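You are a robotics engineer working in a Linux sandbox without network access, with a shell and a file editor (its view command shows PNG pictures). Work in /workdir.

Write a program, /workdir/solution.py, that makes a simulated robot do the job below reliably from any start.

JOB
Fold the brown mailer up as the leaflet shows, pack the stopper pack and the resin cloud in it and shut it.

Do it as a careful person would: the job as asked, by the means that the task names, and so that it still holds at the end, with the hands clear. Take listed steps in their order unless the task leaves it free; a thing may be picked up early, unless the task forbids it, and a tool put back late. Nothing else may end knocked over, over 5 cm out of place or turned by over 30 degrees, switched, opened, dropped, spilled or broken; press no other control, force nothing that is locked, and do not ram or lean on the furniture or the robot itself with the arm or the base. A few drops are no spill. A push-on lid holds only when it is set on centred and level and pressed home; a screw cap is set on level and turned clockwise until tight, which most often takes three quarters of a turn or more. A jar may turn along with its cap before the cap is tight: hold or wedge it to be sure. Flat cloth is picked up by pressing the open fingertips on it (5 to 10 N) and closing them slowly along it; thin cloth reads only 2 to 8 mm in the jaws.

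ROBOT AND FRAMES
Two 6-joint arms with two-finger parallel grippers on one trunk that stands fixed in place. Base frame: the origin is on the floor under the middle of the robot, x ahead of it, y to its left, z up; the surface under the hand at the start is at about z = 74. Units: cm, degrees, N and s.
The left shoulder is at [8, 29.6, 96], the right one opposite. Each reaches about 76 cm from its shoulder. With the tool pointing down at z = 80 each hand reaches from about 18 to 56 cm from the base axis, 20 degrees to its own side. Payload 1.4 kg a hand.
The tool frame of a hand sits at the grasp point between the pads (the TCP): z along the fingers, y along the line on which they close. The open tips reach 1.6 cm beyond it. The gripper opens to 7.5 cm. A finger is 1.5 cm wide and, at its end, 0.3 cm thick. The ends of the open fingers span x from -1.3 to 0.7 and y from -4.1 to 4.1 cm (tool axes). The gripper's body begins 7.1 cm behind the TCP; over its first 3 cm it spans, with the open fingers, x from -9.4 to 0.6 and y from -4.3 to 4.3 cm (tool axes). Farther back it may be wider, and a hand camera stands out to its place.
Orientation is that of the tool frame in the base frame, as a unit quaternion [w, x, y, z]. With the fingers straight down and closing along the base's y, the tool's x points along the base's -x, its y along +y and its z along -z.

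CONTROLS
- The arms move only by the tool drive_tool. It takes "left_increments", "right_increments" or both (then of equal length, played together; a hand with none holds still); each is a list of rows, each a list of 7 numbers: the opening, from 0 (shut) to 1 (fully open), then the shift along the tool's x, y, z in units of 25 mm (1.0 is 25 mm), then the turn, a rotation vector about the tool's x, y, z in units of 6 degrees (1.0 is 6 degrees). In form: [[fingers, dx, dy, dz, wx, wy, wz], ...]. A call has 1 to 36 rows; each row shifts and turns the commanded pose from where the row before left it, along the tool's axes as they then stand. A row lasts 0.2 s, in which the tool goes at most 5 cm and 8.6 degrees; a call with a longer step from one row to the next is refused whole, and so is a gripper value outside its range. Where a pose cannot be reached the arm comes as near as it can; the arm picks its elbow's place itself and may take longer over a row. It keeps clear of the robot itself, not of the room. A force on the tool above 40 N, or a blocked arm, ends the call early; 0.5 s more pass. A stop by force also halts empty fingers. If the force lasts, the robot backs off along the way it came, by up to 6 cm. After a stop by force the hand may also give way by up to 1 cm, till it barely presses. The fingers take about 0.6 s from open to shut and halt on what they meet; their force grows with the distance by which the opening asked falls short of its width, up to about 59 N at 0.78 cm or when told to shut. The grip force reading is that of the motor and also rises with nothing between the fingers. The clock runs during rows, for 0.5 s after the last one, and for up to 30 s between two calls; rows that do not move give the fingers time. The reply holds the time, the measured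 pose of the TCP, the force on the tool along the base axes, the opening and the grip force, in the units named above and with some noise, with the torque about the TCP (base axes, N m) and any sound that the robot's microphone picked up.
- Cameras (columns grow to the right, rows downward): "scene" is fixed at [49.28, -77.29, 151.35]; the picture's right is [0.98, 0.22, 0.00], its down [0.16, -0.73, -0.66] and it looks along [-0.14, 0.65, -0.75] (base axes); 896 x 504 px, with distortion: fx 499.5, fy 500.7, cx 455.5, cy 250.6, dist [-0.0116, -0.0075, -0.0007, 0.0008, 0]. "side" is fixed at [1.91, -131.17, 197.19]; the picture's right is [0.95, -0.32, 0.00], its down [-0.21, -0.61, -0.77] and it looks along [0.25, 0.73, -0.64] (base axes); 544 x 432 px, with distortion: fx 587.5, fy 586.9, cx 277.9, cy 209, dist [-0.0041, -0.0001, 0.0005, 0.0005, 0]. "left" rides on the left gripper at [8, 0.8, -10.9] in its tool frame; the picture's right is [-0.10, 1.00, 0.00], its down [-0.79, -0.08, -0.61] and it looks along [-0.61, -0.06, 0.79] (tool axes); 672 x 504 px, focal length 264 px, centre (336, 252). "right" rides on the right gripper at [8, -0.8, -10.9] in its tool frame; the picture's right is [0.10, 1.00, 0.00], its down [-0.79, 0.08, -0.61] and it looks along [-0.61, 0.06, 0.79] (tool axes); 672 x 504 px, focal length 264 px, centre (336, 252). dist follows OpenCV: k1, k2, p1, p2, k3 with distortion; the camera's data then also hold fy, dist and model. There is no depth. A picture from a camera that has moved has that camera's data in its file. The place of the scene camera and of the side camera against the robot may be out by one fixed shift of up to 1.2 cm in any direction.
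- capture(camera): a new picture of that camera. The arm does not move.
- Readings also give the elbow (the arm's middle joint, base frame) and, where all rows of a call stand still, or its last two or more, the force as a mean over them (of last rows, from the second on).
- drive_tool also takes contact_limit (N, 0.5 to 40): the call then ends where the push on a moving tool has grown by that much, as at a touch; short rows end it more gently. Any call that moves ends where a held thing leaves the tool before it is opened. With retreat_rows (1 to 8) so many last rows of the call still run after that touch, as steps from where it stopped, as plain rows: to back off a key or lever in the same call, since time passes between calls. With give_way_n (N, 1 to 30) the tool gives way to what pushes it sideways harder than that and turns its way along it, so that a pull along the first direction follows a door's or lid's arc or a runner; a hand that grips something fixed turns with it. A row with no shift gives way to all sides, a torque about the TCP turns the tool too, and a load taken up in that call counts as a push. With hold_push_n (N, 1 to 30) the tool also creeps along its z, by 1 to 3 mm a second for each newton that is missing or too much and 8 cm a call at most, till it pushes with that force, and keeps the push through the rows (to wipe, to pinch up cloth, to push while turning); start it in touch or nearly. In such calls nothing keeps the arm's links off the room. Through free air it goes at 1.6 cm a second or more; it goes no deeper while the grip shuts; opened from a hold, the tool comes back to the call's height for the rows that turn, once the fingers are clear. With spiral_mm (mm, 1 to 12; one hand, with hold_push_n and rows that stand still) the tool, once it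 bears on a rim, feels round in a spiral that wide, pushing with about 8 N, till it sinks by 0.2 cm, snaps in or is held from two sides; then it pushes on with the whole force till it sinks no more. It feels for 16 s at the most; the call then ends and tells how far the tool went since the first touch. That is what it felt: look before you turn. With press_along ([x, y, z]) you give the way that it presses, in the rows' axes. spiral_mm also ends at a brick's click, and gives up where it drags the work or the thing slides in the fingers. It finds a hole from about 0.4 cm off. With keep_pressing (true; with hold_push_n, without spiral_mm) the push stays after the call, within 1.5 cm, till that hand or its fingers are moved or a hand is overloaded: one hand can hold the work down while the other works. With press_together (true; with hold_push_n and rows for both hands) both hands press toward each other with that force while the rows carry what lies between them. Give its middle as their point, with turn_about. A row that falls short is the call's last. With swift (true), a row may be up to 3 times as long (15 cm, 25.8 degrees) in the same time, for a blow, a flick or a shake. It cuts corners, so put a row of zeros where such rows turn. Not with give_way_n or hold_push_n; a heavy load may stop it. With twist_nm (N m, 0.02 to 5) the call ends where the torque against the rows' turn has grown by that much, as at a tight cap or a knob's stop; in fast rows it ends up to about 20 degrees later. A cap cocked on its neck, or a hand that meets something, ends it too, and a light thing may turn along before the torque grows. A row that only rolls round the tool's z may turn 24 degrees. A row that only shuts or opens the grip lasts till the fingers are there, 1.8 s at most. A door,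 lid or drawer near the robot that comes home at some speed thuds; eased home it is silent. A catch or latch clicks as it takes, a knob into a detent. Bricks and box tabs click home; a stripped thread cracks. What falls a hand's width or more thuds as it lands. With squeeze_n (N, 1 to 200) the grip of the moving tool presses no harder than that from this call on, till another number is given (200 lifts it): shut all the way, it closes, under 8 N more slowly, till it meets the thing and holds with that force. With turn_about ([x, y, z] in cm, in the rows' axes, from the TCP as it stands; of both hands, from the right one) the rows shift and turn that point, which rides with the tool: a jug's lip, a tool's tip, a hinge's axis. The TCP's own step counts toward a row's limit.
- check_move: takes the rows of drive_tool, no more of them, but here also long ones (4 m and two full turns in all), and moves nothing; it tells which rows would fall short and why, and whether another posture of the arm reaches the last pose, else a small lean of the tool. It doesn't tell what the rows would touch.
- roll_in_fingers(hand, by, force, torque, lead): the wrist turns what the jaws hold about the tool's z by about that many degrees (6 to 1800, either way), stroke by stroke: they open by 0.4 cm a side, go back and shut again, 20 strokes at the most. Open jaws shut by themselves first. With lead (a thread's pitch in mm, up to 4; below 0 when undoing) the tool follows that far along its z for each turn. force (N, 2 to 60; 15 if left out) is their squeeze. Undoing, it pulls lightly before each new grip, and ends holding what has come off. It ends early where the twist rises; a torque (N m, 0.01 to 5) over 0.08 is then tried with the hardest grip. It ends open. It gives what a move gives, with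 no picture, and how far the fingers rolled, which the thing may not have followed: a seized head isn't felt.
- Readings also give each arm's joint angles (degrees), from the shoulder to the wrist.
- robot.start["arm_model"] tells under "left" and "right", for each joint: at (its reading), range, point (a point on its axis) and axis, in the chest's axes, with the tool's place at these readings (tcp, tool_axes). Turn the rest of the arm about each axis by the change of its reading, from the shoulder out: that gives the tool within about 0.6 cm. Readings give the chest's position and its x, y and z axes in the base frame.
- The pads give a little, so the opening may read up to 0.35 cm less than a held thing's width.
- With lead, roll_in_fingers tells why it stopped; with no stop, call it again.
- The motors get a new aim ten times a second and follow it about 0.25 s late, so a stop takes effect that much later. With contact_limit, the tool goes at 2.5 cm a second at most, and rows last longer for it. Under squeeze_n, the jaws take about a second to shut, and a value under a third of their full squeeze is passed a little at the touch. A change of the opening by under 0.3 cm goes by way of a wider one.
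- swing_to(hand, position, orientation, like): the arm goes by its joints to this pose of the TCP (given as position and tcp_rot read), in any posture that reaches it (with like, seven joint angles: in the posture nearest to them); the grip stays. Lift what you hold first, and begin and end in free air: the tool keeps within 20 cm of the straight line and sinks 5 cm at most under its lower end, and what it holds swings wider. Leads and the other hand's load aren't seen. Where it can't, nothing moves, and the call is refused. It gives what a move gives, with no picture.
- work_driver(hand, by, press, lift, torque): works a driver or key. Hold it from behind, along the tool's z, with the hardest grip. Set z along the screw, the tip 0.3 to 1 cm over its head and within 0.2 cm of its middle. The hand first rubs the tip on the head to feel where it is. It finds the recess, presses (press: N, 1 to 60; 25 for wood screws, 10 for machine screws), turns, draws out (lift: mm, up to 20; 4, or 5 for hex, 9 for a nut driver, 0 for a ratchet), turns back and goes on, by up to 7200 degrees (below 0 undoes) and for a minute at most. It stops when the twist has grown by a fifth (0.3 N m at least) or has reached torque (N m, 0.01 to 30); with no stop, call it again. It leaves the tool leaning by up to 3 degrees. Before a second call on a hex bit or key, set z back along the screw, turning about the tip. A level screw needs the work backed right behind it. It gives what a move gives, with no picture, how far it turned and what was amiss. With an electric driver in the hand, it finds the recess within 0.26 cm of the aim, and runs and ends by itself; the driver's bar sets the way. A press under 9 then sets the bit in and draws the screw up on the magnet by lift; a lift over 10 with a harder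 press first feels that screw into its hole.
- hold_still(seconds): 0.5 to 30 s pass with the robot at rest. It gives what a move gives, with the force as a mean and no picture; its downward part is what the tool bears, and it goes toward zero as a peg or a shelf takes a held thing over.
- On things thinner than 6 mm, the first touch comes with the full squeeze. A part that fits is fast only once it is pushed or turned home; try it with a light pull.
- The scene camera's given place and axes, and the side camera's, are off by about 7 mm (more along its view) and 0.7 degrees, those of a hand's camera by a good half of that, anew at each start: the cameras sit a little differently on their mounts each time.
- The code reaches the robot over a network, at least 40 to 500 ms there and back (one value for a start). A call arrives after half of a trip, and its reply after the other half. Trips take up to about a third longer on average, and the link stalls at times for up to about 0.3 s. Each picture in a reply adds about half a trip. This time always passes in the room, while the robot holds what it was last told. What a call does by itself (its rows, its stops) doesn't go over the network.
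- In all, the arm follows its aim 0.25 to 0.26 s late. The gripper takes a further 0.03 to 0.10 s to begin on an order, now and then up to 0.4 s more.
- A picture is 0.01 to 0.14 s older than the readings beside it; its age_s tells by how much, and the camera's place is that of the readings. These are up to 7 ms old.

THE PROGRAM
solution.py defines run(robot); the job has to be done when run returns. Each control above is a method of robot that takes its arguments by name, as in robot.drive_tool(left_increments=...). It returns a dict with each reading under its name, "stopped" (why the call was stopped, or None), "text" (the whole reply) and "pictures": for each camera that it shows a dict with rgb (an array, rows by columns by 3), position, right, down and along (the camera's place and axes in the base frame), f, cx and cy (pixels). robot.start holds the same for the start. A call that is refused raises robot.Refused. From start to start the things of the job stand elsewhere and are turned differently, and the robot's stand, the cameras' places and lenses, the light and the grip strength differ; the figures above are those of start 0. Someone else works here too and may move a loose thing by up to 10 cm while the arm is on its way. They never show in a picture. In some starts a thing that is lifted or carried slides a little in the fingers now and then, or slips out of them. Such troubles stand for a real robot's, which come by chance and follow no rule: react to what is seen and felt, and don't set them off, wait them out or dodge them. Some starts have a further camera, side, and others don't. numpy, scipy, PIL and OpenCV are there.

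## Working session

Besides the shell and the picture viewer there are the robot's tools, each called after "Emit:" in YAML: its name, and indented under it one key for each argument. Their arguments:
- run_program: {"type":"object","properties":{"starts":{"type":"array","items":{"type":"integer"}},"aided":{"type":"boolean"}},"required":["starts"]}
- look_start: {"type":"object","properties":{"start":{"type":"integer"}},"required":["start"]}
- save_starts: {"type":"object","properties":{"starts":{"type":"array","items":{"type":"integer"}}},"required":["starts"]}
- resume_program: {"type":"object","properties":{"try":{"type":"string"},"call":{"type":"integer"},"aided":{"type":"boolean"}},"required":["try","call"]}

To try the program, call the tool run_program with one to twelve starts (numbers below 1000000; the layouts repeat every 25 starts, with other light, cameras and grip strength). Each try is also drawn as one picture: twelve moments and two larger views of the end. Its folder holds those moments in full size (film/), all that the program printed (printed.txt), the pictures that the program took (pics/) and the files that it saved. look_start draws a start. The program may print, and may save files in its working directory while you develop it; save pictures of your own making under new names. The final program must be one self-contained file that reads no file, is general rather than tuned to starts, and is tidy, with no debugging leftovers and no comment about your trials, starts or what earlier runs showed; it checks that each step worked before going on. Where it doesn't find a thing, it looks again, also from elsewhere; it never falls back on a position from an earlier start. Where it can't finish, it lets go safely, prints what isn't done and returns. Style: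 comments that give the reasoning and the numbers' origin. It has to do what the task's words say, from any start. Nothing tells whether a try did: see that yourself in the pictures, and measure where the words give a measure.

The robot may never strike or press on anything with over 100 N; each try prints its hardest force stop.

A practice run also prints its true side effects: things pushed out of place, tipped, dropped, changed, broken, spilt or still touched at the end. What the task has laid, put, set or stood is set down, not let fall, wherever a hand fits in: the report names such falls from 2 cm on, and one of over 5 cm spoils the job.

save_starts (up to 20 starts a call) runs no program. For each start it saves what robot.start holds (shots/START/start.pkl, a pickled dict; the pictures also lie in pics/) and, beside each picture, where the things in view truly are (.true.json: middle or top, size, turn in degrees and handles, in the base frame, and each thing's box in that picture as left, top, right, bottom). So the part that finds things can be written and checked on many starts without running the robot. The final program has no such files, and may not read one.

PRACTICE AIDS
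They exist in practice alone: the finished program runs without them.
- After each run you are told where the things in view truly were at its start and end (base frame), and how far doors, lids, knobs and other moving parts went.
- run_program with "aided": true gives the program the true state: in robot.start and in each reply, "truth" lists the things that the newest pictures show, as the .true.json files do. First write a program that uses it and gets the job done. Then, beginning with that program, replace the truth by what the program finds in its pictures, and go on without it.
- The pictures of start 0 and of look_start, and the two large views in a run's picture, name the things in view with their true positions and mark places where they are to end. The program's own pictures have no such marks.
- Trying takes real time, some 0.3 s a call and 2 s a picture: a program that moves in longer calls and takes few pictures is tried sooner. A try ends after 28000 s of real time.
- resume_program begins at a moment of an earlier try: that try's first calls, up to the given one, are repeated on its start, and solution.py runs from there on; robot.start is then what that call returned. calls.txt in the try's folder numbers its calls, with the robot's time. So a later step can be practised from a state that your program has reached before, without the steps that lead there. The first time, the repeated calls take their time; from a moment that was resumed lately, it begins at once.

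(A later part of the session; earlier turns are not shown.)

Emit:
resume_program:
  try: "068_start2"
  call: 317
  aided: true

```text
start 2: the program ran to its end; ended at 962 s after 146 calls; force stops 0; side effects: none; picture: runs/071_start2/film.png
truly, at the start (base frame, cm): brown mailer middle [47.2, -2.8, 74.2], turned -55.0 degrees; stopper pack middle [42.5, -36.8, 75.0], turned 175.0 degrees; brown mailer inside top [47.5, -2.6, 74.3], turned -55.0 degrees; resin cloud middle [41.0, 30.4, 74.9], turned -33.0 degrees; brown mailer left inner wall middle [36.3, 12.6, 74.2], turned to -0.0 degrees (shut 90.0, open 0.0); brown mailer left wall top middle [38.3, 9.8, 74.2], turned to -0.0 degrees (shut 90.0, open 0.0); brown mailer left outer wall middle [40.3, 7.0, 74.2], turned to 0.0 degrees (shut 90.0, open 0.0); brown mailer left front ear middle [34.4, 1.3, 74.2], turned to -0.0 degrees (shut 90.0, open 0.0); brown mailer left back ear middle [47.7, 10.7, 74.2], turned to -0.0 degrees (shut 90.0, open 0.0); brown mailer front wall middle [40.5, -7.6, 74.2], turned to -0.0 degrees (shut 90.0, open 0.0); brown mailer left lid wing middle [54.9, 14.8, 74.2], turned to -0.0 degrees (shut 90.0, open 0.0); brown mailer back wall middle [54.0, 2.0, 74.2], turned to -0.0 degrees (shut 90.0, open 0.0); brown mailer right front ear middle [46.7, -16.3, 74.2], turned to -0.0 degrees (shut 90.0, open 0.0); brown mailer lid middle [60.7, 6.7, 74.2], turned to -0.0 degrees (shut 90.0, open 0.0); brown mailer right outer wall middle [54.1, -12.6, 74.2], turned to 0.0 degrees (shut 90.0, open 0.0); brown mailer right wall top middle [56.1, -15.5, 74.2], turned to -0.0 degrees (shut 90.0, open 0.0)
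truly, at the end (base frame, cm): brown mailer middle [48.0, -1.9, 74.1], turned -107.0 degrees; stopper pack middle [47.9, -5.4, 75.3], turned 162.0 degrees; resin cloud middle [49.4, 1.1, 75.2], turned -18.0 degrees; brown mailer right wall top middle [45.5, -10.0, 80.5], turned to 79.6 degrees (shut 90.0, open 0.0); brown mailer right outer wall middle [45.4, -10.4, 77.3], turned to 89.6 degrees (shut 90.0, open 0.0); brown mailer right lid wing middle [45.8, -9.2, 78.2], turned to 90.9 degrees (shut 90.0, open 0.0); brown mailer right inner wall middle [45.6, -9.7, 77.5], turned to 99.6 degrees (shut 90.0, open 0.0); brown mailer right back ear middle [48.2, -10.9, 77.1], turned to 89.5 degrees (shut 90.0, open 0.0); brown mailer left wall top middle [50.5, 6.3, 80.5], turned to 78.0 degrees (shut 90.0, open 0.0); brown mailer tuck flap middle [43.3, -0.5, 77.7], turned to 91.1 degrees (shut 90.0, open 0.0); brown mailer left outer wall middle [50.6, 6.6, 77.3], turned to 89.7 degrees (shut 90.0, open 0.0); brown mailer front wall middle [43.0, -0.4, 77.3], turned to 89.1 degrees (shut 90.0, open 0.0); brown mailer left lid wing middle [50.2, 5.2, 78.2], turned to 95.7 degrees (shut 90.0, open 0.0); brown mailer left inner wall middle [50.4, 5.9, 77.5], turned to 101.2 degrees (shut 90.0, open 0.0); brown mailer lid middle [48.0, -1.9, 80.5], turned to 88.6 degrees (shut 90.0, open 0.0); round mirror middle [52.5, -43.0, 74.7], turned -90.0 degrees
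truly, parts that move: brown mailer left inner wall turns from 90 (shut) to 0 (open) degrees: -0 at the start, -0 to 101.6 on the way, 101.2 at the end; brown mailer left wall top turns from 90 (shut) to 0 (open) degrees: -0 at the start, -0 to 78 on the way, 78 at the end; brown mailer left outer wall turns from 90 (shut) to 0 (open) degrees: 0 at the start, 0 to 89.7 on the way, 89.7 at the end; brown mailer left front ear turns from 90 (shut) to 0 (open) degrees: -0 at the start, -0 to 89.5 on the way, 89.5 at the end; brown mailer left back ear turns from 90 (shut) to 0 (open) degrees: -0 at the start, -0 to 89.5 on the way, 89.5 at the end; brown mailer front wall turns from 90 (shut) to 0 (open) degrees: -0 at the start, -0 to 91.2 on the way, 89.1 at the end; brown mailer left lid wing turns from 90 (shut) to 0 (open) degrees: -0 at the start, -0.2 to 172 on the way, 95.7 at the end; brown mailer back wall turns from 90 (shut) to 0 (open) degrees: -0 at the start, -0 to 91.2 on the way, 91.2 at the end
```

```bash
cd /workdir; ./brief 71; ./lw 71 | head -120 | tail -n +9
```

```text
2: lost 99(97) 93(91) @wings:399 67(66) lost 73(73) 88(89) @lid:461 @end:462
329 l [17 -3 13] [0 0.2 0.4] F [-1 -4 1] g 7.5 x=50.2 yaw=-87 backER=90 frontER=90
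331 49.9 0.5 -86 err -0.8 -0.3 1 m 159/189
== fold wingL 0
332 l [11 5.5 10.9] [-0.2 0.2 0.6] F [0 -5 1] g 4.5
335 l [10.7 4.1 10.9] [-0.2 0.2 0.7] F [1 4 2] g 0.2 wingL=28
337 l [9.1 2.5 11 ] [0.3 0.5 0.4] F [1 1 0] g 0.7 back=86 lid=4 wingL=55
339 l [6.9 2.3 11 ] [0.7 0.4 0.4] F [6 -3 2] g 2.7 wingL=82
341 l [5.5 3.1 11 ] [0.5 0.3 0.3] F [7 -5 2] g 2.7 wingL=114
343 l [10.3 -1.4 13.7] [-0.1 0.4 0.4] F [-3 4 -1] g 2.6 back=84 wingL=58
345 l [15 3.2 13 ] [-0.2 0.2 0.4] F [-2 -9 1] g 6.0
347 l [5 2.8 13 ] [0.2 0.1 0.1] F [3 2 0] g 5.0 wingL=124
349 >>row 6 l held thing left the tool; the commanded pose is now the measured one
349 l [4.4 5 13 ] [0.2 0.5 0.2] F [2 -9 -1] g 0.7 wingL=172
351 l [14 2.3 13 ] [0 0.1 0 ] F [-2 -10 0] g 6.0 wingL=97
354 l [15 -6 19] [0 0 0.1] F [-1 3 -2] g 7.3
356 50.2 0.2 -86 err -0.6 -0.1 1 wingL:99~2(97) m 201/221
358 r [8.7 -5.8 8.9] [-0.1 0 -0.2] F [-2 7 -2] g 4.5
362 l [10 -6 8.1] [-0.1 0.1 0.4] F [2 -5 0] g 4.0
364 49.8 -0.1 -86 err -0.4 -0.5 1 front:84~5(90) m 165/204
365 l [4.8 -5.1 4.7] [0.1 0.1 0.2] F [3 -5 1] g 3.5
368 l [4.8 -5.1 4.3] [0 0.2 0.5] F [1 1 10] g 0.2
370 l [4.8 -5.2 4.3] [0 0.2 0.5] F [1 1 10] g 0.2
spot [50 -0 -86] -> [50 0 -95] 18 -10
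373 r [17 -3 13] [0.3 -0.2 0 ] F [0 -5 0] g 7.5 yaw=-95 front=91
375 49.8 -0.5 -94 err -0.3 -0.1 1 tilt 1 m 183/192
== fold wingR 0
376 r [11 6.3 10.8] [0.1 -0.1 0.3] F [1 0 2] g 4.5
379 r [10.7 4.1 10.9] [0.2 0.1 0 ] F [-1 6 1] g 0.2 wingR=27
381 r [9.1 2.5 11 ] [0.7 0.2 -0.1] F [1 2 1] g 0.8 wingR=54
383 r [6.9 2.3 11 ] [0.9 0.1 -0.1] F [5 -5 1] g 2.6 wingR=84
385 r [5.5 3.1 11 ] [0.7 0.1 -0.2] F [6 -5 2] g 2.6 wingR=115
387 r [10.3 -1.4 13.7] [0.3 0.2 0.1] F [-3 3 -1] g 2.6 wingR=58
389 r [15 3.2 13 ] [0.2 0.1 0 ] F [-1 -8 -1] g 6.0
391 r [5 2.8 13 ] [0.5 0 -0.2] F [3 1 1] g 5.0 wingR=120
393 r [4.4 5 13 ] [0.5 0.4 -0.1] F [2 1 -1] g 0.6 wingR=172
395 r [14 2.3 13 ] [0.3 -0.1 -0.1] F [-1 -3 -1] g 6.0 back=86 wingR=91
397 r [15 -6 19] [0.1 -0.1 0 ] F [0 5 -1] g 7.3
399 50.1 -0.2 -95 err -0.5 -0.1 0 wingR:93~2(91) m 216/236
@wings 399 t=805
spot [50 -0 -95] -> [48 0 -65] 18 -32
spot [50 -0 -95] -> [46 -2 -105] 18 -17
spot [50 -0 -95] -> [46 -2 -105] 18 -17
403 l [8.7 -5.8 8.9] [0 0.1 0 ] F [0 6 -2] g 4.5 x=47.7 y=-2.6 yaw=-105
406 r [15 -6 19] [0.2 -0.1 0 ] F [0 1 1] g 7.3
408 47.6 -1.9 -105 err -0.7 -0.3 0 m 231/260
== fold tuck 0
409 r [0 6.9 19.5] [0.3 0 -0.2] F [-5 7 1] g 6.0
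412 r [0 4 19.3] [0.2 0.5 -0.2] F [-1 2 9] g 0.2 lid=6 tuck=30
414 r [0 2.5 17.7] [0.1 0.2 -0.3] F [2 -2 8] g 0.2 tuck=70
416 r [0 2.4 17.2] [0.2 0 -0.3] F [0 0 8] g 0.2 tuck=79
418 r [0 2.9 15.8] [0.3 0.2 0.7] F [3 -3 6] g 3.0 lid=3 tuck=90
420 r [0 3.4 15 ] [0.3 0.2 0.3] F [0 -2 4] g 3.0 tilt=2 tuck=114
423 r [0 4.3 18.9] [0.2 0.1 -0.2] F [-3 2 -3] g 3.0 tilt=0 tuck=66
425 r [4 1.2 22 ] [0.2 0.3 0.1] F [-5 3 -1] g 3.0
427 r [15 -6 19] [0.2 0.1 -0.1] F [-2 3 0] g 7.5
429 48.0 -2.1 -105 err -0.4 -0.1 -0 tuck:67~1(66) m 234/270
== fold lid 0
430 r [0 3.1 21.7] [0.4 -0.2 0.1] F [5 -7 -3] g 7.5
432 r [0 3 14.9] [0.4 -0.3 -0.5] F [-2 3 3] g 4.5 tilt=4 tuck=122
434 r [0 1.9 14.7] [0.3 0.3 -0.5] F [-3 6 2] g 3.3 tilt=0 lid=6 tuck=128
436 r [0 -1.8 12 ] [0.2 1 -0.1] F [-1 6 4] g 3.7 back=91 lid=18 tuck=133
438 r [0 -3.8 6.3] [-0.1 0.7 0.5] F [3 -2 7] g 4.1 lid=59 tuck=135
440 r [0 -1 8.4] [-0.1 1 0.7] F [-1 1 0] g 5.0 tuck=124
442 r [0 -1.3 6.5] [-0.6 1.3 1.1] F [6 -6 13] g 5.1 y=-2 yaw=-107 lid=76 tuck=118
445 >>row 4 r held thing left the tool; the commanded pose is now the measured one
446 r [0 -1.3 17.7] [0 0 -0.3] F [2 -1 -3] g 5.0 lid=73 tuck=103
449 r [15 -6 19] [0 0.1 0 ] F [1 1 -3] g 7.3
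451 48.0 -1.2 -106 err -0.7 -0.2 1 lid:73~1(73) tuck:95~1(103) m 150/172
== fold lid 1
452 r [0 -0.9 9.6] [-0.1 -0.1 0.4] F [1 0 2] g 5.0
454 r [0 -1.3 6.5] [-0.1 0.1 0 ] F [4 -3 6] g 5.0 front=89 lid=91 tuck=88
457 r [0 -1.3 17.7] [-0.2 0 0 ] F [1 -1 -3] g 5.0 lid=89 tuck=91
459 r [15 -6 19] [0 0 0] F [-2 3 0] g 7.3
461 48.1 -1.4 -107 err -0.5 -0.1 -0 lid:88~1(89) tuck:97~4(91) m 130/139
@lid 461 t=957
@end 462 t=962
```

```bash
cd /workdir; R=runs/071_start2; ./mont v/a.jpg 4 450 $R/p{433,435,437,439,441,443}_right.jpg $R/f{451,461}_right.jpg
```

```text
(no output)
```

View /workdir/v/a.jpg

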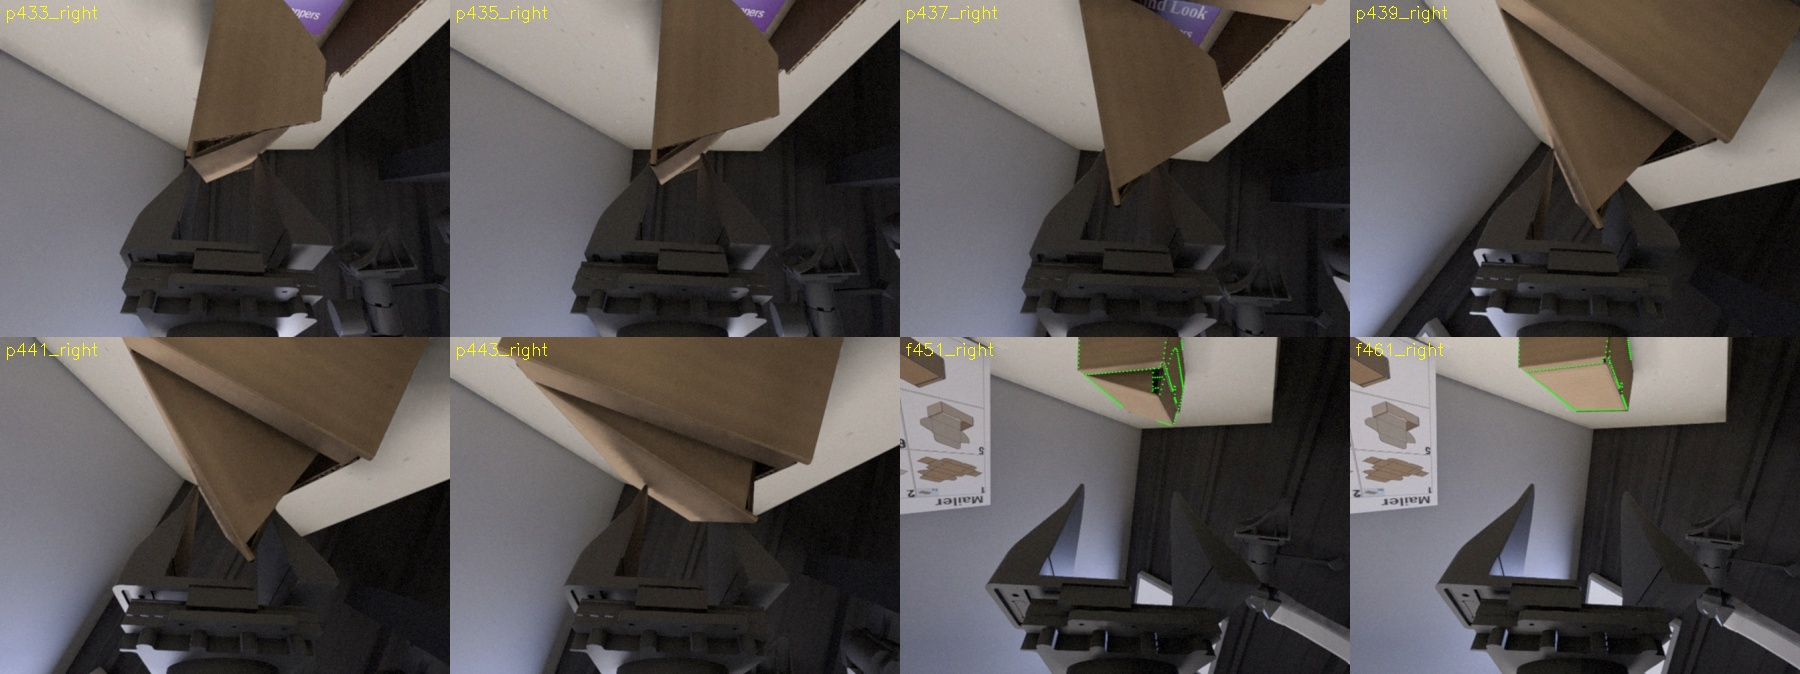

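```bash
cd /workdir; ls; wc src/*; cat exp/e1.py; cat exp/dbg.py; cat mk
```

```text
__pycache__
brief
clr.py
dev.py
dry
drys
ed.py
exp
last
lg
ll
log.txt
lw
mk
mont
mvs
pics
runs
shots
show
sim
sm
solution.py
src
src_v1
src_v2
src_v3
src_v4
start0
t.py
t2.py
v
  183   817  5404 src/a_base.py
   37   266  1839 src/b_cam.py
  151  1005  6753 src/c_model.py
  233  1645 11933 src/d_fit.py
  109   660  5157 src/e_state.py
  154   903  7234 src/f_rig.py
  119   689  5646 src/g_find.py
  241  1485 10220 src/h_paths.py
  288  2068 16454 src/i_bench.py
  186  1168  9833 src/j_items.py
  334  1842 17215 src/k_fold.py
   49   111  1526 src/l_run.py
 2084 12659 99214 total
def run(robot):
    G.sync=True; split(4); main(robot,pics=('wings','lid'))
# ---- development only
import builtins, pickle, time, copy, os
np.set_printoptions(precision=2,suppress=True,linewidth=200)
class G: ask=None; sync=False; dry=False; strict=False; match=''; n=0; T={}; seen=set(); log=None; verbose=False; rig=None; pt={}; touch={}
def log(*a):
    if G.log is None: G.log=open('log.txt','w')
    builtins.print(*a,file=G.log,flush=True)
NAMES={'front wall':'front','back wall':'back','lid':'lid','tuck flap':'tuck'}
for _s,_S in (('left','L'),('right','R')):
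    for _a,_b in (('front ear','front_ear'),('back ear','back_ear'),('lid wing','wing'),('outer wall','outer'),('wall top','top'),('inner wall','inner')): NAMES[_s+' '+_a]=_b+_S
def _upd(r):
    G.seen=set()
    for t in r.get('truth',[]):
        n=t['name'].replace('brown mailer ',''); n=NAMES.get(n,n); G.T[n]=t; G.seen.add(n)
class Spy:
    def __init__(s,robot): s._r=robot; s.start=robot.start; s.Refused=robot.Refused; _upd(robot.start)
    def __getattr__(s,name):
        def f(**k):
            r=getattr(s._r,name)(**k); G.n+=1; _upd(r)
            if name=='capture':
                c=k['camera']; d=r['pictures'][c]; e=G.rig.est; cv2.imwrite(f"p{G.n:03d}_{c}.jpg",d['rgb'][:,:,::-1],[cv2.IMWRITE_JPEG_QUALITY,93,cv2.IMWRITE_JPEG_SAMPLING_FACTOR,cv2.IMWRITE_JPEG_SAMPLING_FACTOR_444])
                with open('shots.pkl','ab') as o: pickle.dump(dict(n=G.n,cam=c,data={a:b for a,b in d.items() if a!='rgb'},readings={a:b for a,b in G.rig.reply.items() if a not in('pictures','truth','text')},x=e.x,P=e.P,mount=e.mount,tints=G.rig.tints,truth={n:G.T[n] for n in G.seen},ask=G.ask),o)
                G.ask=None
            return r
        return f
def true_box():
    m=G.T['brown mailer']; return pose([*m['centre'][:2],74],rz(m['yaw']))
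def tell(label='',force=0):
    if G.dry and G.verbose and not force: return
    if 'brown mailer' not in G.T: return log('   ',label)
    m=G.T['brown mailer']
    log('    TRUE',label,m['centre'],m['yaw'],m.get('tilt'),' '.join(f"{n}{'=' if n in G.seen else '?'}{t['now']:.0f}" for n,t in sorted(G.T.items()) if 'now' in t and abs(t['now'])>2.9))
def trace_fit(est,name,view,now,y,m,e):
    cam=nudged(now,y); ang={n:a+d for (n,a),d in zip(est.angles().items(),y[6:])}
    im=np.ascontiguousarray(view.pic.rgb[:,:,::-1])
    for uv in view.visible_edges(cam,ang)[2]: cv2.circle(im,tuple((uv*16).astype(int).tolist()),10,(0,255,0),-1,cv2.LINE_AA,4)
    cv2.imwrite(f'f{G.n:03d}_{name}.jpg',im)
    G.match=f'{int(m)}/{int(e)}'
    if m<.6*e: log(G.n,'fit',name,int(m),int(e),y[:6].round(1))
def trace_plan(rig,rows):
    for h,r in rows.items():
        q,m=min((joints_for(h,T) for T,_ in r),key=lambda a:a[1])
        if m<0: log('!! unreachable',G.n+1,h,round(m,1),q.round())
    n=len(r); c=min(self_clearance({h:rows[h][i][0] if h in rows else rig.command[h] for h in HANDS}) for i in sorted({*range(0,n,3),n-1}))
    if c<1.5: log('!! close',G.n+1,round(c,1))
def trace_move(rig,rows):
    B=rig.est.box()
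    with open('moves.pkl','ab') as f: pickle.dump((G.n,dict(rig.command),{k:v for k,v in rig.reply.items() if k not in('pictures','truth')}),f)
    if G.verbose:
        for h in rows:
            pt=G.pt.get(h,TIP); a=apply(inv(B)@rig.where(h),pt)
            log(G.n,h[0],a,'e',a-apply(inv(B)@rig.aim(h),pt),'F',np.round(rig.force(h)@B[:3,:3]).astype(int),'g',rig.reply[h+'_finger_gap'])
        if G.dry: tell(' '.join(f'{k}={v:.0f}' for k,v in G.touch.items()),1)
    for l in rig.reply['text'].split('\n'):
        if not l.startswith(('clock','left_','right_','chest','left joints','right joints','stops so','hardest press')): log(G.n,'  >>',l[:250])
    if G.strict and 'left the tool' not in rig.reply['text'] and (rig.reply['stopped'] or 'out of reach' in rig.reply['text']): raise SystemExit
def checkpoint(b,name):
    """save state so that resume_program can go on from this call"""
    d=dict(b.rig.__dict__); d['est']=dict(b.est.__dict__); d.pop('reply'); d.pop('robot')
    pickle.dump((d,(b.table and b.table.__dict__,b.items,[{k:(v.__name__ if callable(v) else v) for k,v in o.__dict__.items() if k not in('bench','rig','est')} for o in (G.folder,G.packer)]),G.n,G.T),open(f'ck_{name}.pkl','wb')); log('CHECKPOINT',name,'call',G.n,'clock',b.rig.reply['clock'])
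def restore(b,blob):
    d,(t,b.items,o),G.n,T=pickle.loads(blob); G.folder.__dict__.update(o[0]); G.folder.grip_at=globals().get(G.folder.grip_at); G.packer.__dict__.update(o[1]); b.est.__dict__.update(d.pop('est')); b.rig.__dict__.update(d); G.T={**T,**G.T}
    b.table=Table.__new__(Table); b.table.__dict__.update(t)
def trace_survey(b,pics):
    tb=b.table; im=np.dstack([np.clip(tb.to_any*12+60,0,255)*(tb.to_any>0)]*3).astype(np.uint8); im[tb.to_tall<0]=(90,0,0); im[abs(tb.depth(tb.cells))<.6]=(0,0,255)
    im[tb.index(np.vstack([apply(b.est.box(),surface_points({})),b.item_points()]))]=(0,120,0); cv2.imwrite('map.png',im[::-1,::-1])
    log('SURVEY edge',tb.azimuth,tb.edge,[len(s) for s in b.rig.shifts.values()],*[v.round(2) for v in b.rig.tints.values()]); trace_state(b,{})
    for n,T in b.items.items(): trace_item(n,(T,0))
def trace_item(n,f):
    t=G.T.get(n)
    if f is None: return log(G.n,'item',n,'none',t and t['centre'])
    log(G.n,'item',n,f[0][:2,3].round(1),round(f[1],2),*(('err',f[0][:2,3]-t['centre'][:2],round((yaw_of(f[0])-t['yaw']+90)%180-90)) if t else ()))
def trace_state(b,creases):
    if G.sync and set(creases)-G.seen:
        seen=set(G.seen); b.rig.picture('scene'); G.seen|=seen
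    A=b.est.angles(); B=b.est.box(); s=f"{G.n} STATE {B[0,3]:.1f} {B[1,3]:.1f} {yaw_of(B):.0f}"
    if 'brown mailer' in G.T:
        D=inv(true_box())@B; s+=f" err {D[0,3]:.1f} {D[1,3]:.1f} {yaw_of(D):.0f}"+(f" tilt {G.T['brown mailer'].get('tilt')}" if G.T['brown mailer'].get('tilt') else '')
    for n in CREASES:
        t=G.T.get(n,{}).get('now')
        if n in creases or (n in G.seen and t is not None and abs(t-A[n])>6): s+=f" {n}:{A[n]:.0f}~{b.est.spread(n)[0]:.0f}"+(f"({t:.0f}{'' if n in G.seen else '?'})" if t is not None else '')
    log(s,'m',G.match)
    for n in G.seen&set(CREASES) if G.sync else ():
        if abs(G.T[n]['now']-A[n])>3: b.est.assume(n,G.T[n]['now'],2)
def sync(j,s=2):
    for n in CREASES:
        if n in G.T and 'now' in G.T[n]: j.est.assume(n,G.T[n]['now'],s)
def need(n,lo,hi=999):
    if not lo<=G.T[n]['now']<=hi and not (G.dry and not hasattr(G,'O')): log('NEED',n); raise SystemExit
def trace_stop(f,h,s):
    rig=f.rig; B=rig.est.box(); k=SIDE[h]; a=apply(inv(B)@rig.where(h),s.point*(1,k,1))*(k,1,1)
    log('   .',G.n,h[0],s.p.round(1),'off',(a-s.p).round(1),'F',np.round(rig.force(h)@B[:3,:3]*(k,1,1)).astype(int),'g',round(rig.opening(h),1))
    if G.pics: rig.picture(h if G.pics is True else G.pics); tell()
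G.pics=False
def main(robot,last='end',pics=()):
    b=Bench(Rig(Spy(robot))); G.rig=b.rig; S=steps(b); names=[n for n,_ in S]; i=0
    if BLOBS: AFTER,BLOB=BLOBS[min(BLOBS,key=lambda t:abs(t-robot.start['clock']))]; restore(b,BLOB); i=names.index(AFTER)+1
    for n,f in S[i:names.index(last)+1]:
        G.pics=n in pics
        try: f()
        except Failed as e: log('FAILED',n,e); b.rig.picture('scene'); tell(); return b
        checkpoint(b,n)
    b.rig.picture('scene'); tell('END'); return b
def split(n=2):
    old=Folder.go
    def go(s,h,stops,*a,**k):
        for i in range(0,len(stops),n): old(s,h,stops[i:i+n],*a,**k)
    Folder.go=go
#!/bin/bash
# mk exp.py [checkpoint.pkl ...]
cd /workdir; cat src/*.py exp/dbg.py > solution.py
e=$1; shift
python3 - "$@" >> solution.py <<'PY'
import sys,re,os
o={}
for p in sys.argv[1:]:
    name=p.split('ck_')[1][:-4]
    t=[float(l.split()[5]) for l in open(os.path.dirname(p)+'/log.txt') if l.startswith('CHECKPOINT '+name+' ')][-1]
    o[t]=(name,open(p,'rb').read())
print('BLOBS='+repr(o))
PY
cat $e >> solution.py; python3 -m py_compile solution.py
```

```bash
cd /workdir; cat src/h_paths.py
```

```text
SIDE = {"left": -1, "right": 1}
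OTHER = {"left": "right", "right": "left"}
LETTER = {"left": "L", "right": "R"}
CORNER = vec(0.5, 0, 1.6)  # the corner of the tips that is lowest when the tool leans over its camera


class Stop(NamedTuple):
    """A waypoint of the right hand in the box frame: the tool's point at p, pressing down (N)."""

    p: np.ndarray
    R: np.ndarray
    gap: float = 0.0
    point: np.ndarray = TIP
    press: float = 0.0

    def shifted(self, *by):
        return self._replace(p=np.add(self.p, by))

    def backed(self, by):
        return self.shifted(*-by * self.R[:, 2])

    def opened(self, gap):
        return self._replace(gap=gap)

    def pressing(self, press):
        return self._replace(press=press)

    def folded(self, panel, **angles):
        """Carried along with a panel as the creases turn by these angles."""
        T = panel_poses(angles)[panel]
        return self._replace(p=apply(T, self.p), R=T[:3, :3] @ self.R)

    def tipped(self, u, by):
        """Carried along as the box is tipped about a line on the table, at u."""
        return self._replace(p=(u, 0, 0) + ry(by) @ (self.p - (u, 0, 0)), R=ry(by) @ self.R)

    def pose(self, hand, box):
        """The pose to command, mirrored for the left hand."""
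        s = SIDE[hand]
        T = box @ np.diag((s, 1, 1, 1)) @ tip_at(self.p, self.R, self.point) @ np.diag((1, s, 1, 1))
        return pushing(hand, T, -self.press * UP, self.point * (1, s, 1)) if self.press else T


def on(panel, u, v, z=0.0, **angles):
    """Where a point of the flat blank gets to when it is folded."""
    return apply(panel_poses(angles)[panel], (u, v, z))


def finger(side, gap):
    """The tip of the finger on one side of the tool's y."""
    return TIP + (0, side * max(gap, BOARD) / 2, 0)


def inward(turn, tilt, roll=0):
    """The tool tilted toward the box, its tail turned and its camera rolled toward the front."""
    return facing(lean(180 - turn, tilt), lean(-turn, 90)) @ rz(roll)


def forward(tilt):
    """The tool tilted toward the lid, closing along the box."""
    return facing(lean(90, tilt), (0, -1, 0))


STAND_OFF = Stop(vec(17, -3, 13), inward(10, 50), FULL_GAP)  # clear of an unfolded wing
EAR_LOOKOUT = Stop(vec(16, 0, 11), inward(0, 45), 2)  # midway, so that no ear is seen edge on
WALL_LOOKOUT = Stop(vec(17, 2, 10), inward(0, 35), 4.5)
HOLD = 30
LID_LOOKOUT = Stop(vec(15, -6, 19), inward(25, 66), FULL_GAP)
HOLD_DOWN = Stop(vec(19.5, -1.5, 0.2), forward(28), 0, CORNER, 12)


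class Prise:
    """One fingertip stands inside the front wall's crease, the other catches its edge, and the hand rocks over."""

    WIDTH = 6.25
    LOOKOUT = Stop(vec(8, -6, 8), inward(10, 15), FULL_GAP)

    def __init__(self, angle=0):
        span, self.height = self.WIDTH * cosd(angle), self.WIDTH * sind(angle)
        self.gap = min(FULL_GAP, span + 1.4)
        self.v = self.gap - span - 5.65
        self.closing = self.gap - span + 0.1  # brings the inner tip just up to the crease
        self.down = self.at(-3.5, 0)

    def at(self, angle, closed, press=0):
        gap = self.gap - closed
        p = vec(6, self.v - 0.5 * closed, 0.25 - 0.3 * sind(max(angle, 0)))
        return Stop(p, rx(-angle) @ inward(0, 0), gap, finger(-1, gap), press)

    def standing(self, share):
        """Pressing on both tips while they close. At a lean of about 2 degrees, which this sweeps
        through, the outer one is on the table and the inner one on the board."""
        s = self.at(-3.5 + 2.3 * share, share * self.closing)
        return Stop(s.p + s.R @ (TIP - s.point), s.R, s.gap, TIP, 17)

    def rocked(self, angle):
        return self.at(angle, self.closing, 21).opened(self.WIDTH - 0.8)


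def front_grip(angle=90, gap=0, u=4.8, tilt=40):
    """The jaws on the front wall, the outer finger lying against it, leaving room for the other hand."""
    upright = Stop(vec(u, -5.15 + max(gap - BOARD, 0) / 2, 4.3), inward(0, tilt), gap)
    return upright.folded("front", front=angle - 90)


def front_bend(angle=90, gap=0):
    """The grip for bending that wall, just beside its thumb notch."""
    return front_grip(angle, gap, 2.4, 20)


def front_scoop(angle, gap):
    """The outer finger under the low front wall; leaning further than for 50 degrees, the wrist meets the robot."""
    return front_bend(50, gap).shifted(*on("front", 0, -11.4, front=angle) - on("front", 0, -11.4, front=50))


def back_grip(angle, gap=0):
    """The jaws on a back ear. Bending the ear a little keeps the wrist off the table and in range."""
    bent = np.interp(angle, (30, 60, 90, 146), (27, 8, 0, -20))
    flat = Stop(vec(10.9, 8.8, BOARD / 2), facing(lean(213, 90), (0, -1, 0)), gap)
    return flat.folded("back_earR", back=angle, back_earR=bent)


def tipping(hand, share):
    """The holder tips the blank about the end of its side by 10 degrees, which lifts the far back ear by 5 cm."""
    return {hand: back_grip(45 - 15 * share).shifted(0, 0.5 * share, 3.2 * share),
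            OTHER[hand]: front_grip().tipped(21.9, 10 * share)}


def lid_grip(angle=90, gap=0):
    """The jaws across a wing onto the lid, whose crease is still stiff, so that they hold the back wall."""
    return Stop(vec(6.8, 15.65, BOARD / 2), facing(lean(210, 90), (0, -1, 0)), gap).folded("lid", back=angle + 1)


def front_push(most, angle, press):
    """Past the most that the wrist turns, the jaws open a little and the upper finger pushes the wall on."""
    R, play = front_bend(most).R, 2.5 * sind(angle - most)  # the wall reaches 2.5 cm in between the fingers
    return Stop(front_bend(angle).p, R, BOARD + play, TIP + (0, np.sign(R[2, 1]) * play / 2, 0), press)


def ear_push(wall, angle):
    """The shut tips behind an ear; low on the back ear, so as to pass under the wing."""
    if wall == "front":
        return Stop(on("front_earR", 11.8, -8.0, -0.45, front=90, front_earR=angle), inward(0, 43))
    p = on("back_earR", 11.9, 6.3, -0.45, back=86, back_earR=angle)
    p[2] = np.interp(angle, (30, 80, 160), (1.7, 1.9, 1.1))
    return Stop(p, inward(np.interp(angle, (0, 150), (20, 38)), 56, 90))


def side_stroke(total, tilt=45, gap=None):
    """The inner fingertip near the inner wall's end, with the side folded this far in all.

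    It slides toward that end as the wall comes down, which pulls the narrow top level.
    Without a gap given, the other finger stands just outside the outer wall."""
    def way(a):
        return vec(cosd(a), 0, sind(a))

    outer, top = min(total, 90), min(total, np.interp(total, (230, 260), (180, 165)))
    end = vec(8.84, -1, BOARD / 2) + 6.3 * way(outer) + 0.67 * way(top) + 6.2 * way(total)
    spare = np.interp(total, (45, 90, 180, 255), (1.6, 2.6, 2.9, 1.4))
    p = end - spare * way(max(total, 45)) + 0.15 * way(max(total, 45) - 90)
    if gap is None:
        gap = min((9.05 - p[0]) / cosd(tilt), FULL_GAP)
    return Stop(p, ry(tilt) @ forward(28), gap, TIP + (0, gap / 2, 0))


SIDE_SCOOP = [side_stroke(9, 45, 0).shifted(*d) for d in ((4.5, 0, 1.5), (3, 0, 0), (-0.3, 0, 0))]
SIDE_ROLL = {a[0]: side_stroke(*a) for a in (
    (25, 45, 0), (35, 45, 0), (45, 45, 0), (55, 45, 0), (67, 45, 3), (78, 45, 6), (90, 45, 7.5), (110, 45, 7.5),
    (130, 45, 7.5), (150, 45), (170, 40), (190, 25), (205, 13), (225, 4), (240, 0), (255, 0))}


def side_pinch(z, roll=0, gap=0):
    """The jaws astride the doubled side wall."""
    return Stop(vec(8.5, -1, z), ry(roll) @ forward(28), gap)


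def wing_grip(angle, back=88):
    """The jaws on a wing, which they twist, since a push would fold the lid. Past 60 degrees one finger pushes on."""
    gap = np.interp(angle, (60, 85), (0, 2.6))
    p = on("wingR", 11.0, 15.9, back=back, wingR=angle)
    return Stop(p, rx(-3) @ inward(min(angle, 60), 60), gap, finger(-1, gap))


def wing_pinch(u, v, gap):
    """One finger behind the lid, the other at (u, v) before the wing."""
    return Stop(vec(u, v, 13), rx(-2) @ inward(0, 58), gap, finger(1, gap))


def tuck_grip(angle, back=89, gap=0, press=0):
    """The jaws on the tuck flap of the upright lid; pressing down keeps the box from tipping."""
    wrist = np.interp(angle, (3, 80, 130), (3, 80, 65))
    return Stop(on("tuck", 0, 24.6, back=back, tuck=angle), rx(wrist) @ inward(0, 42), gap, finger(-1, gap), press)


def lid_fork(lid, tuck, back=90, wider=0, press=4):
    """The jaws astride the lid's front corner, one tip on the tuck flap and the other on the lid."""
    hinge, corner = (on("lid", 0, v, back=back, lid=lid) for v in (11.45, 21.43))
    p = on("tuck", 0, 25.0, back=back, lid=lid, tuck=tuck)
    wrist = rx(np.interp(lid, (28, 60), (0, 30)))
    R, up = wrist @ inward(0, 45), wrist @ UP
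    on_lid = corner + (hinge - corner) * np.clip((p - corner) @ up / ((hinge - corner) @ up), 0, 1)
    gap = min((p - on_lid) @ R[:, 1] + wider, FULL_GAP)
    return Stop(p, R, gap, finger(1, gap), press)


def lid_press(lid, wrist=10, press=3):
    """The rear fingertip on the lid, the other one out before the front wall."""
    return Stop(on("lid", 0, 18.0, back=89, lid=lid), rx(wrist) @ inward(0, 45), 5, finger(-1, 5), press)


def together(hand, stops, other=None):
    """Pairs of waypoints for a working hand and the one that holds the box meanwhile."""
    return [{hand: s, OTHER[hand]: other} if other else {hand: s} for s in stops]


def scoop_work(hand):
    return together(hand, [front_scoop(20, 3).backed(2.8)], HOLD_DOWN)


def prise_work(hand):
    return together(hand, [Prise().at(42, 1.5), Prise().down]) + scoop_work(hand)


def front_work(hand):
    return together(hand, [front_bend(138), front_bend(90)])


def back_work(hand):
    return [{hand: back_grip(132)}, tipping(hand, 1), tipping(hand, 0), {hand: tipping(hand, 1)[hand].backed(5.5)}]


EAR_WORK = [ear_push(wall, a) for wall in ("back", "front") for a in (-28, 150)]
SIDE_WORK = SIDE_SCOOP[:2] + [SIDE_ROLL[a] for a in (45, 90, 150, 190, 255)]
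WING_WORK = [wing_grip(0).backed(6), wing_grip(60), wing_grip(130), wing_pinch(14, 2.7, 6), wing_pinch(4.4, 5, 1)]


def lid_work(hand):
    return together(hand, [tuck_grip(80, press=9), tuck_grip(0, 85).shifted(0, 0, 4.5), lid_fork(60, 120),
                           lid_press(92), LID_LOOKOUT])
```

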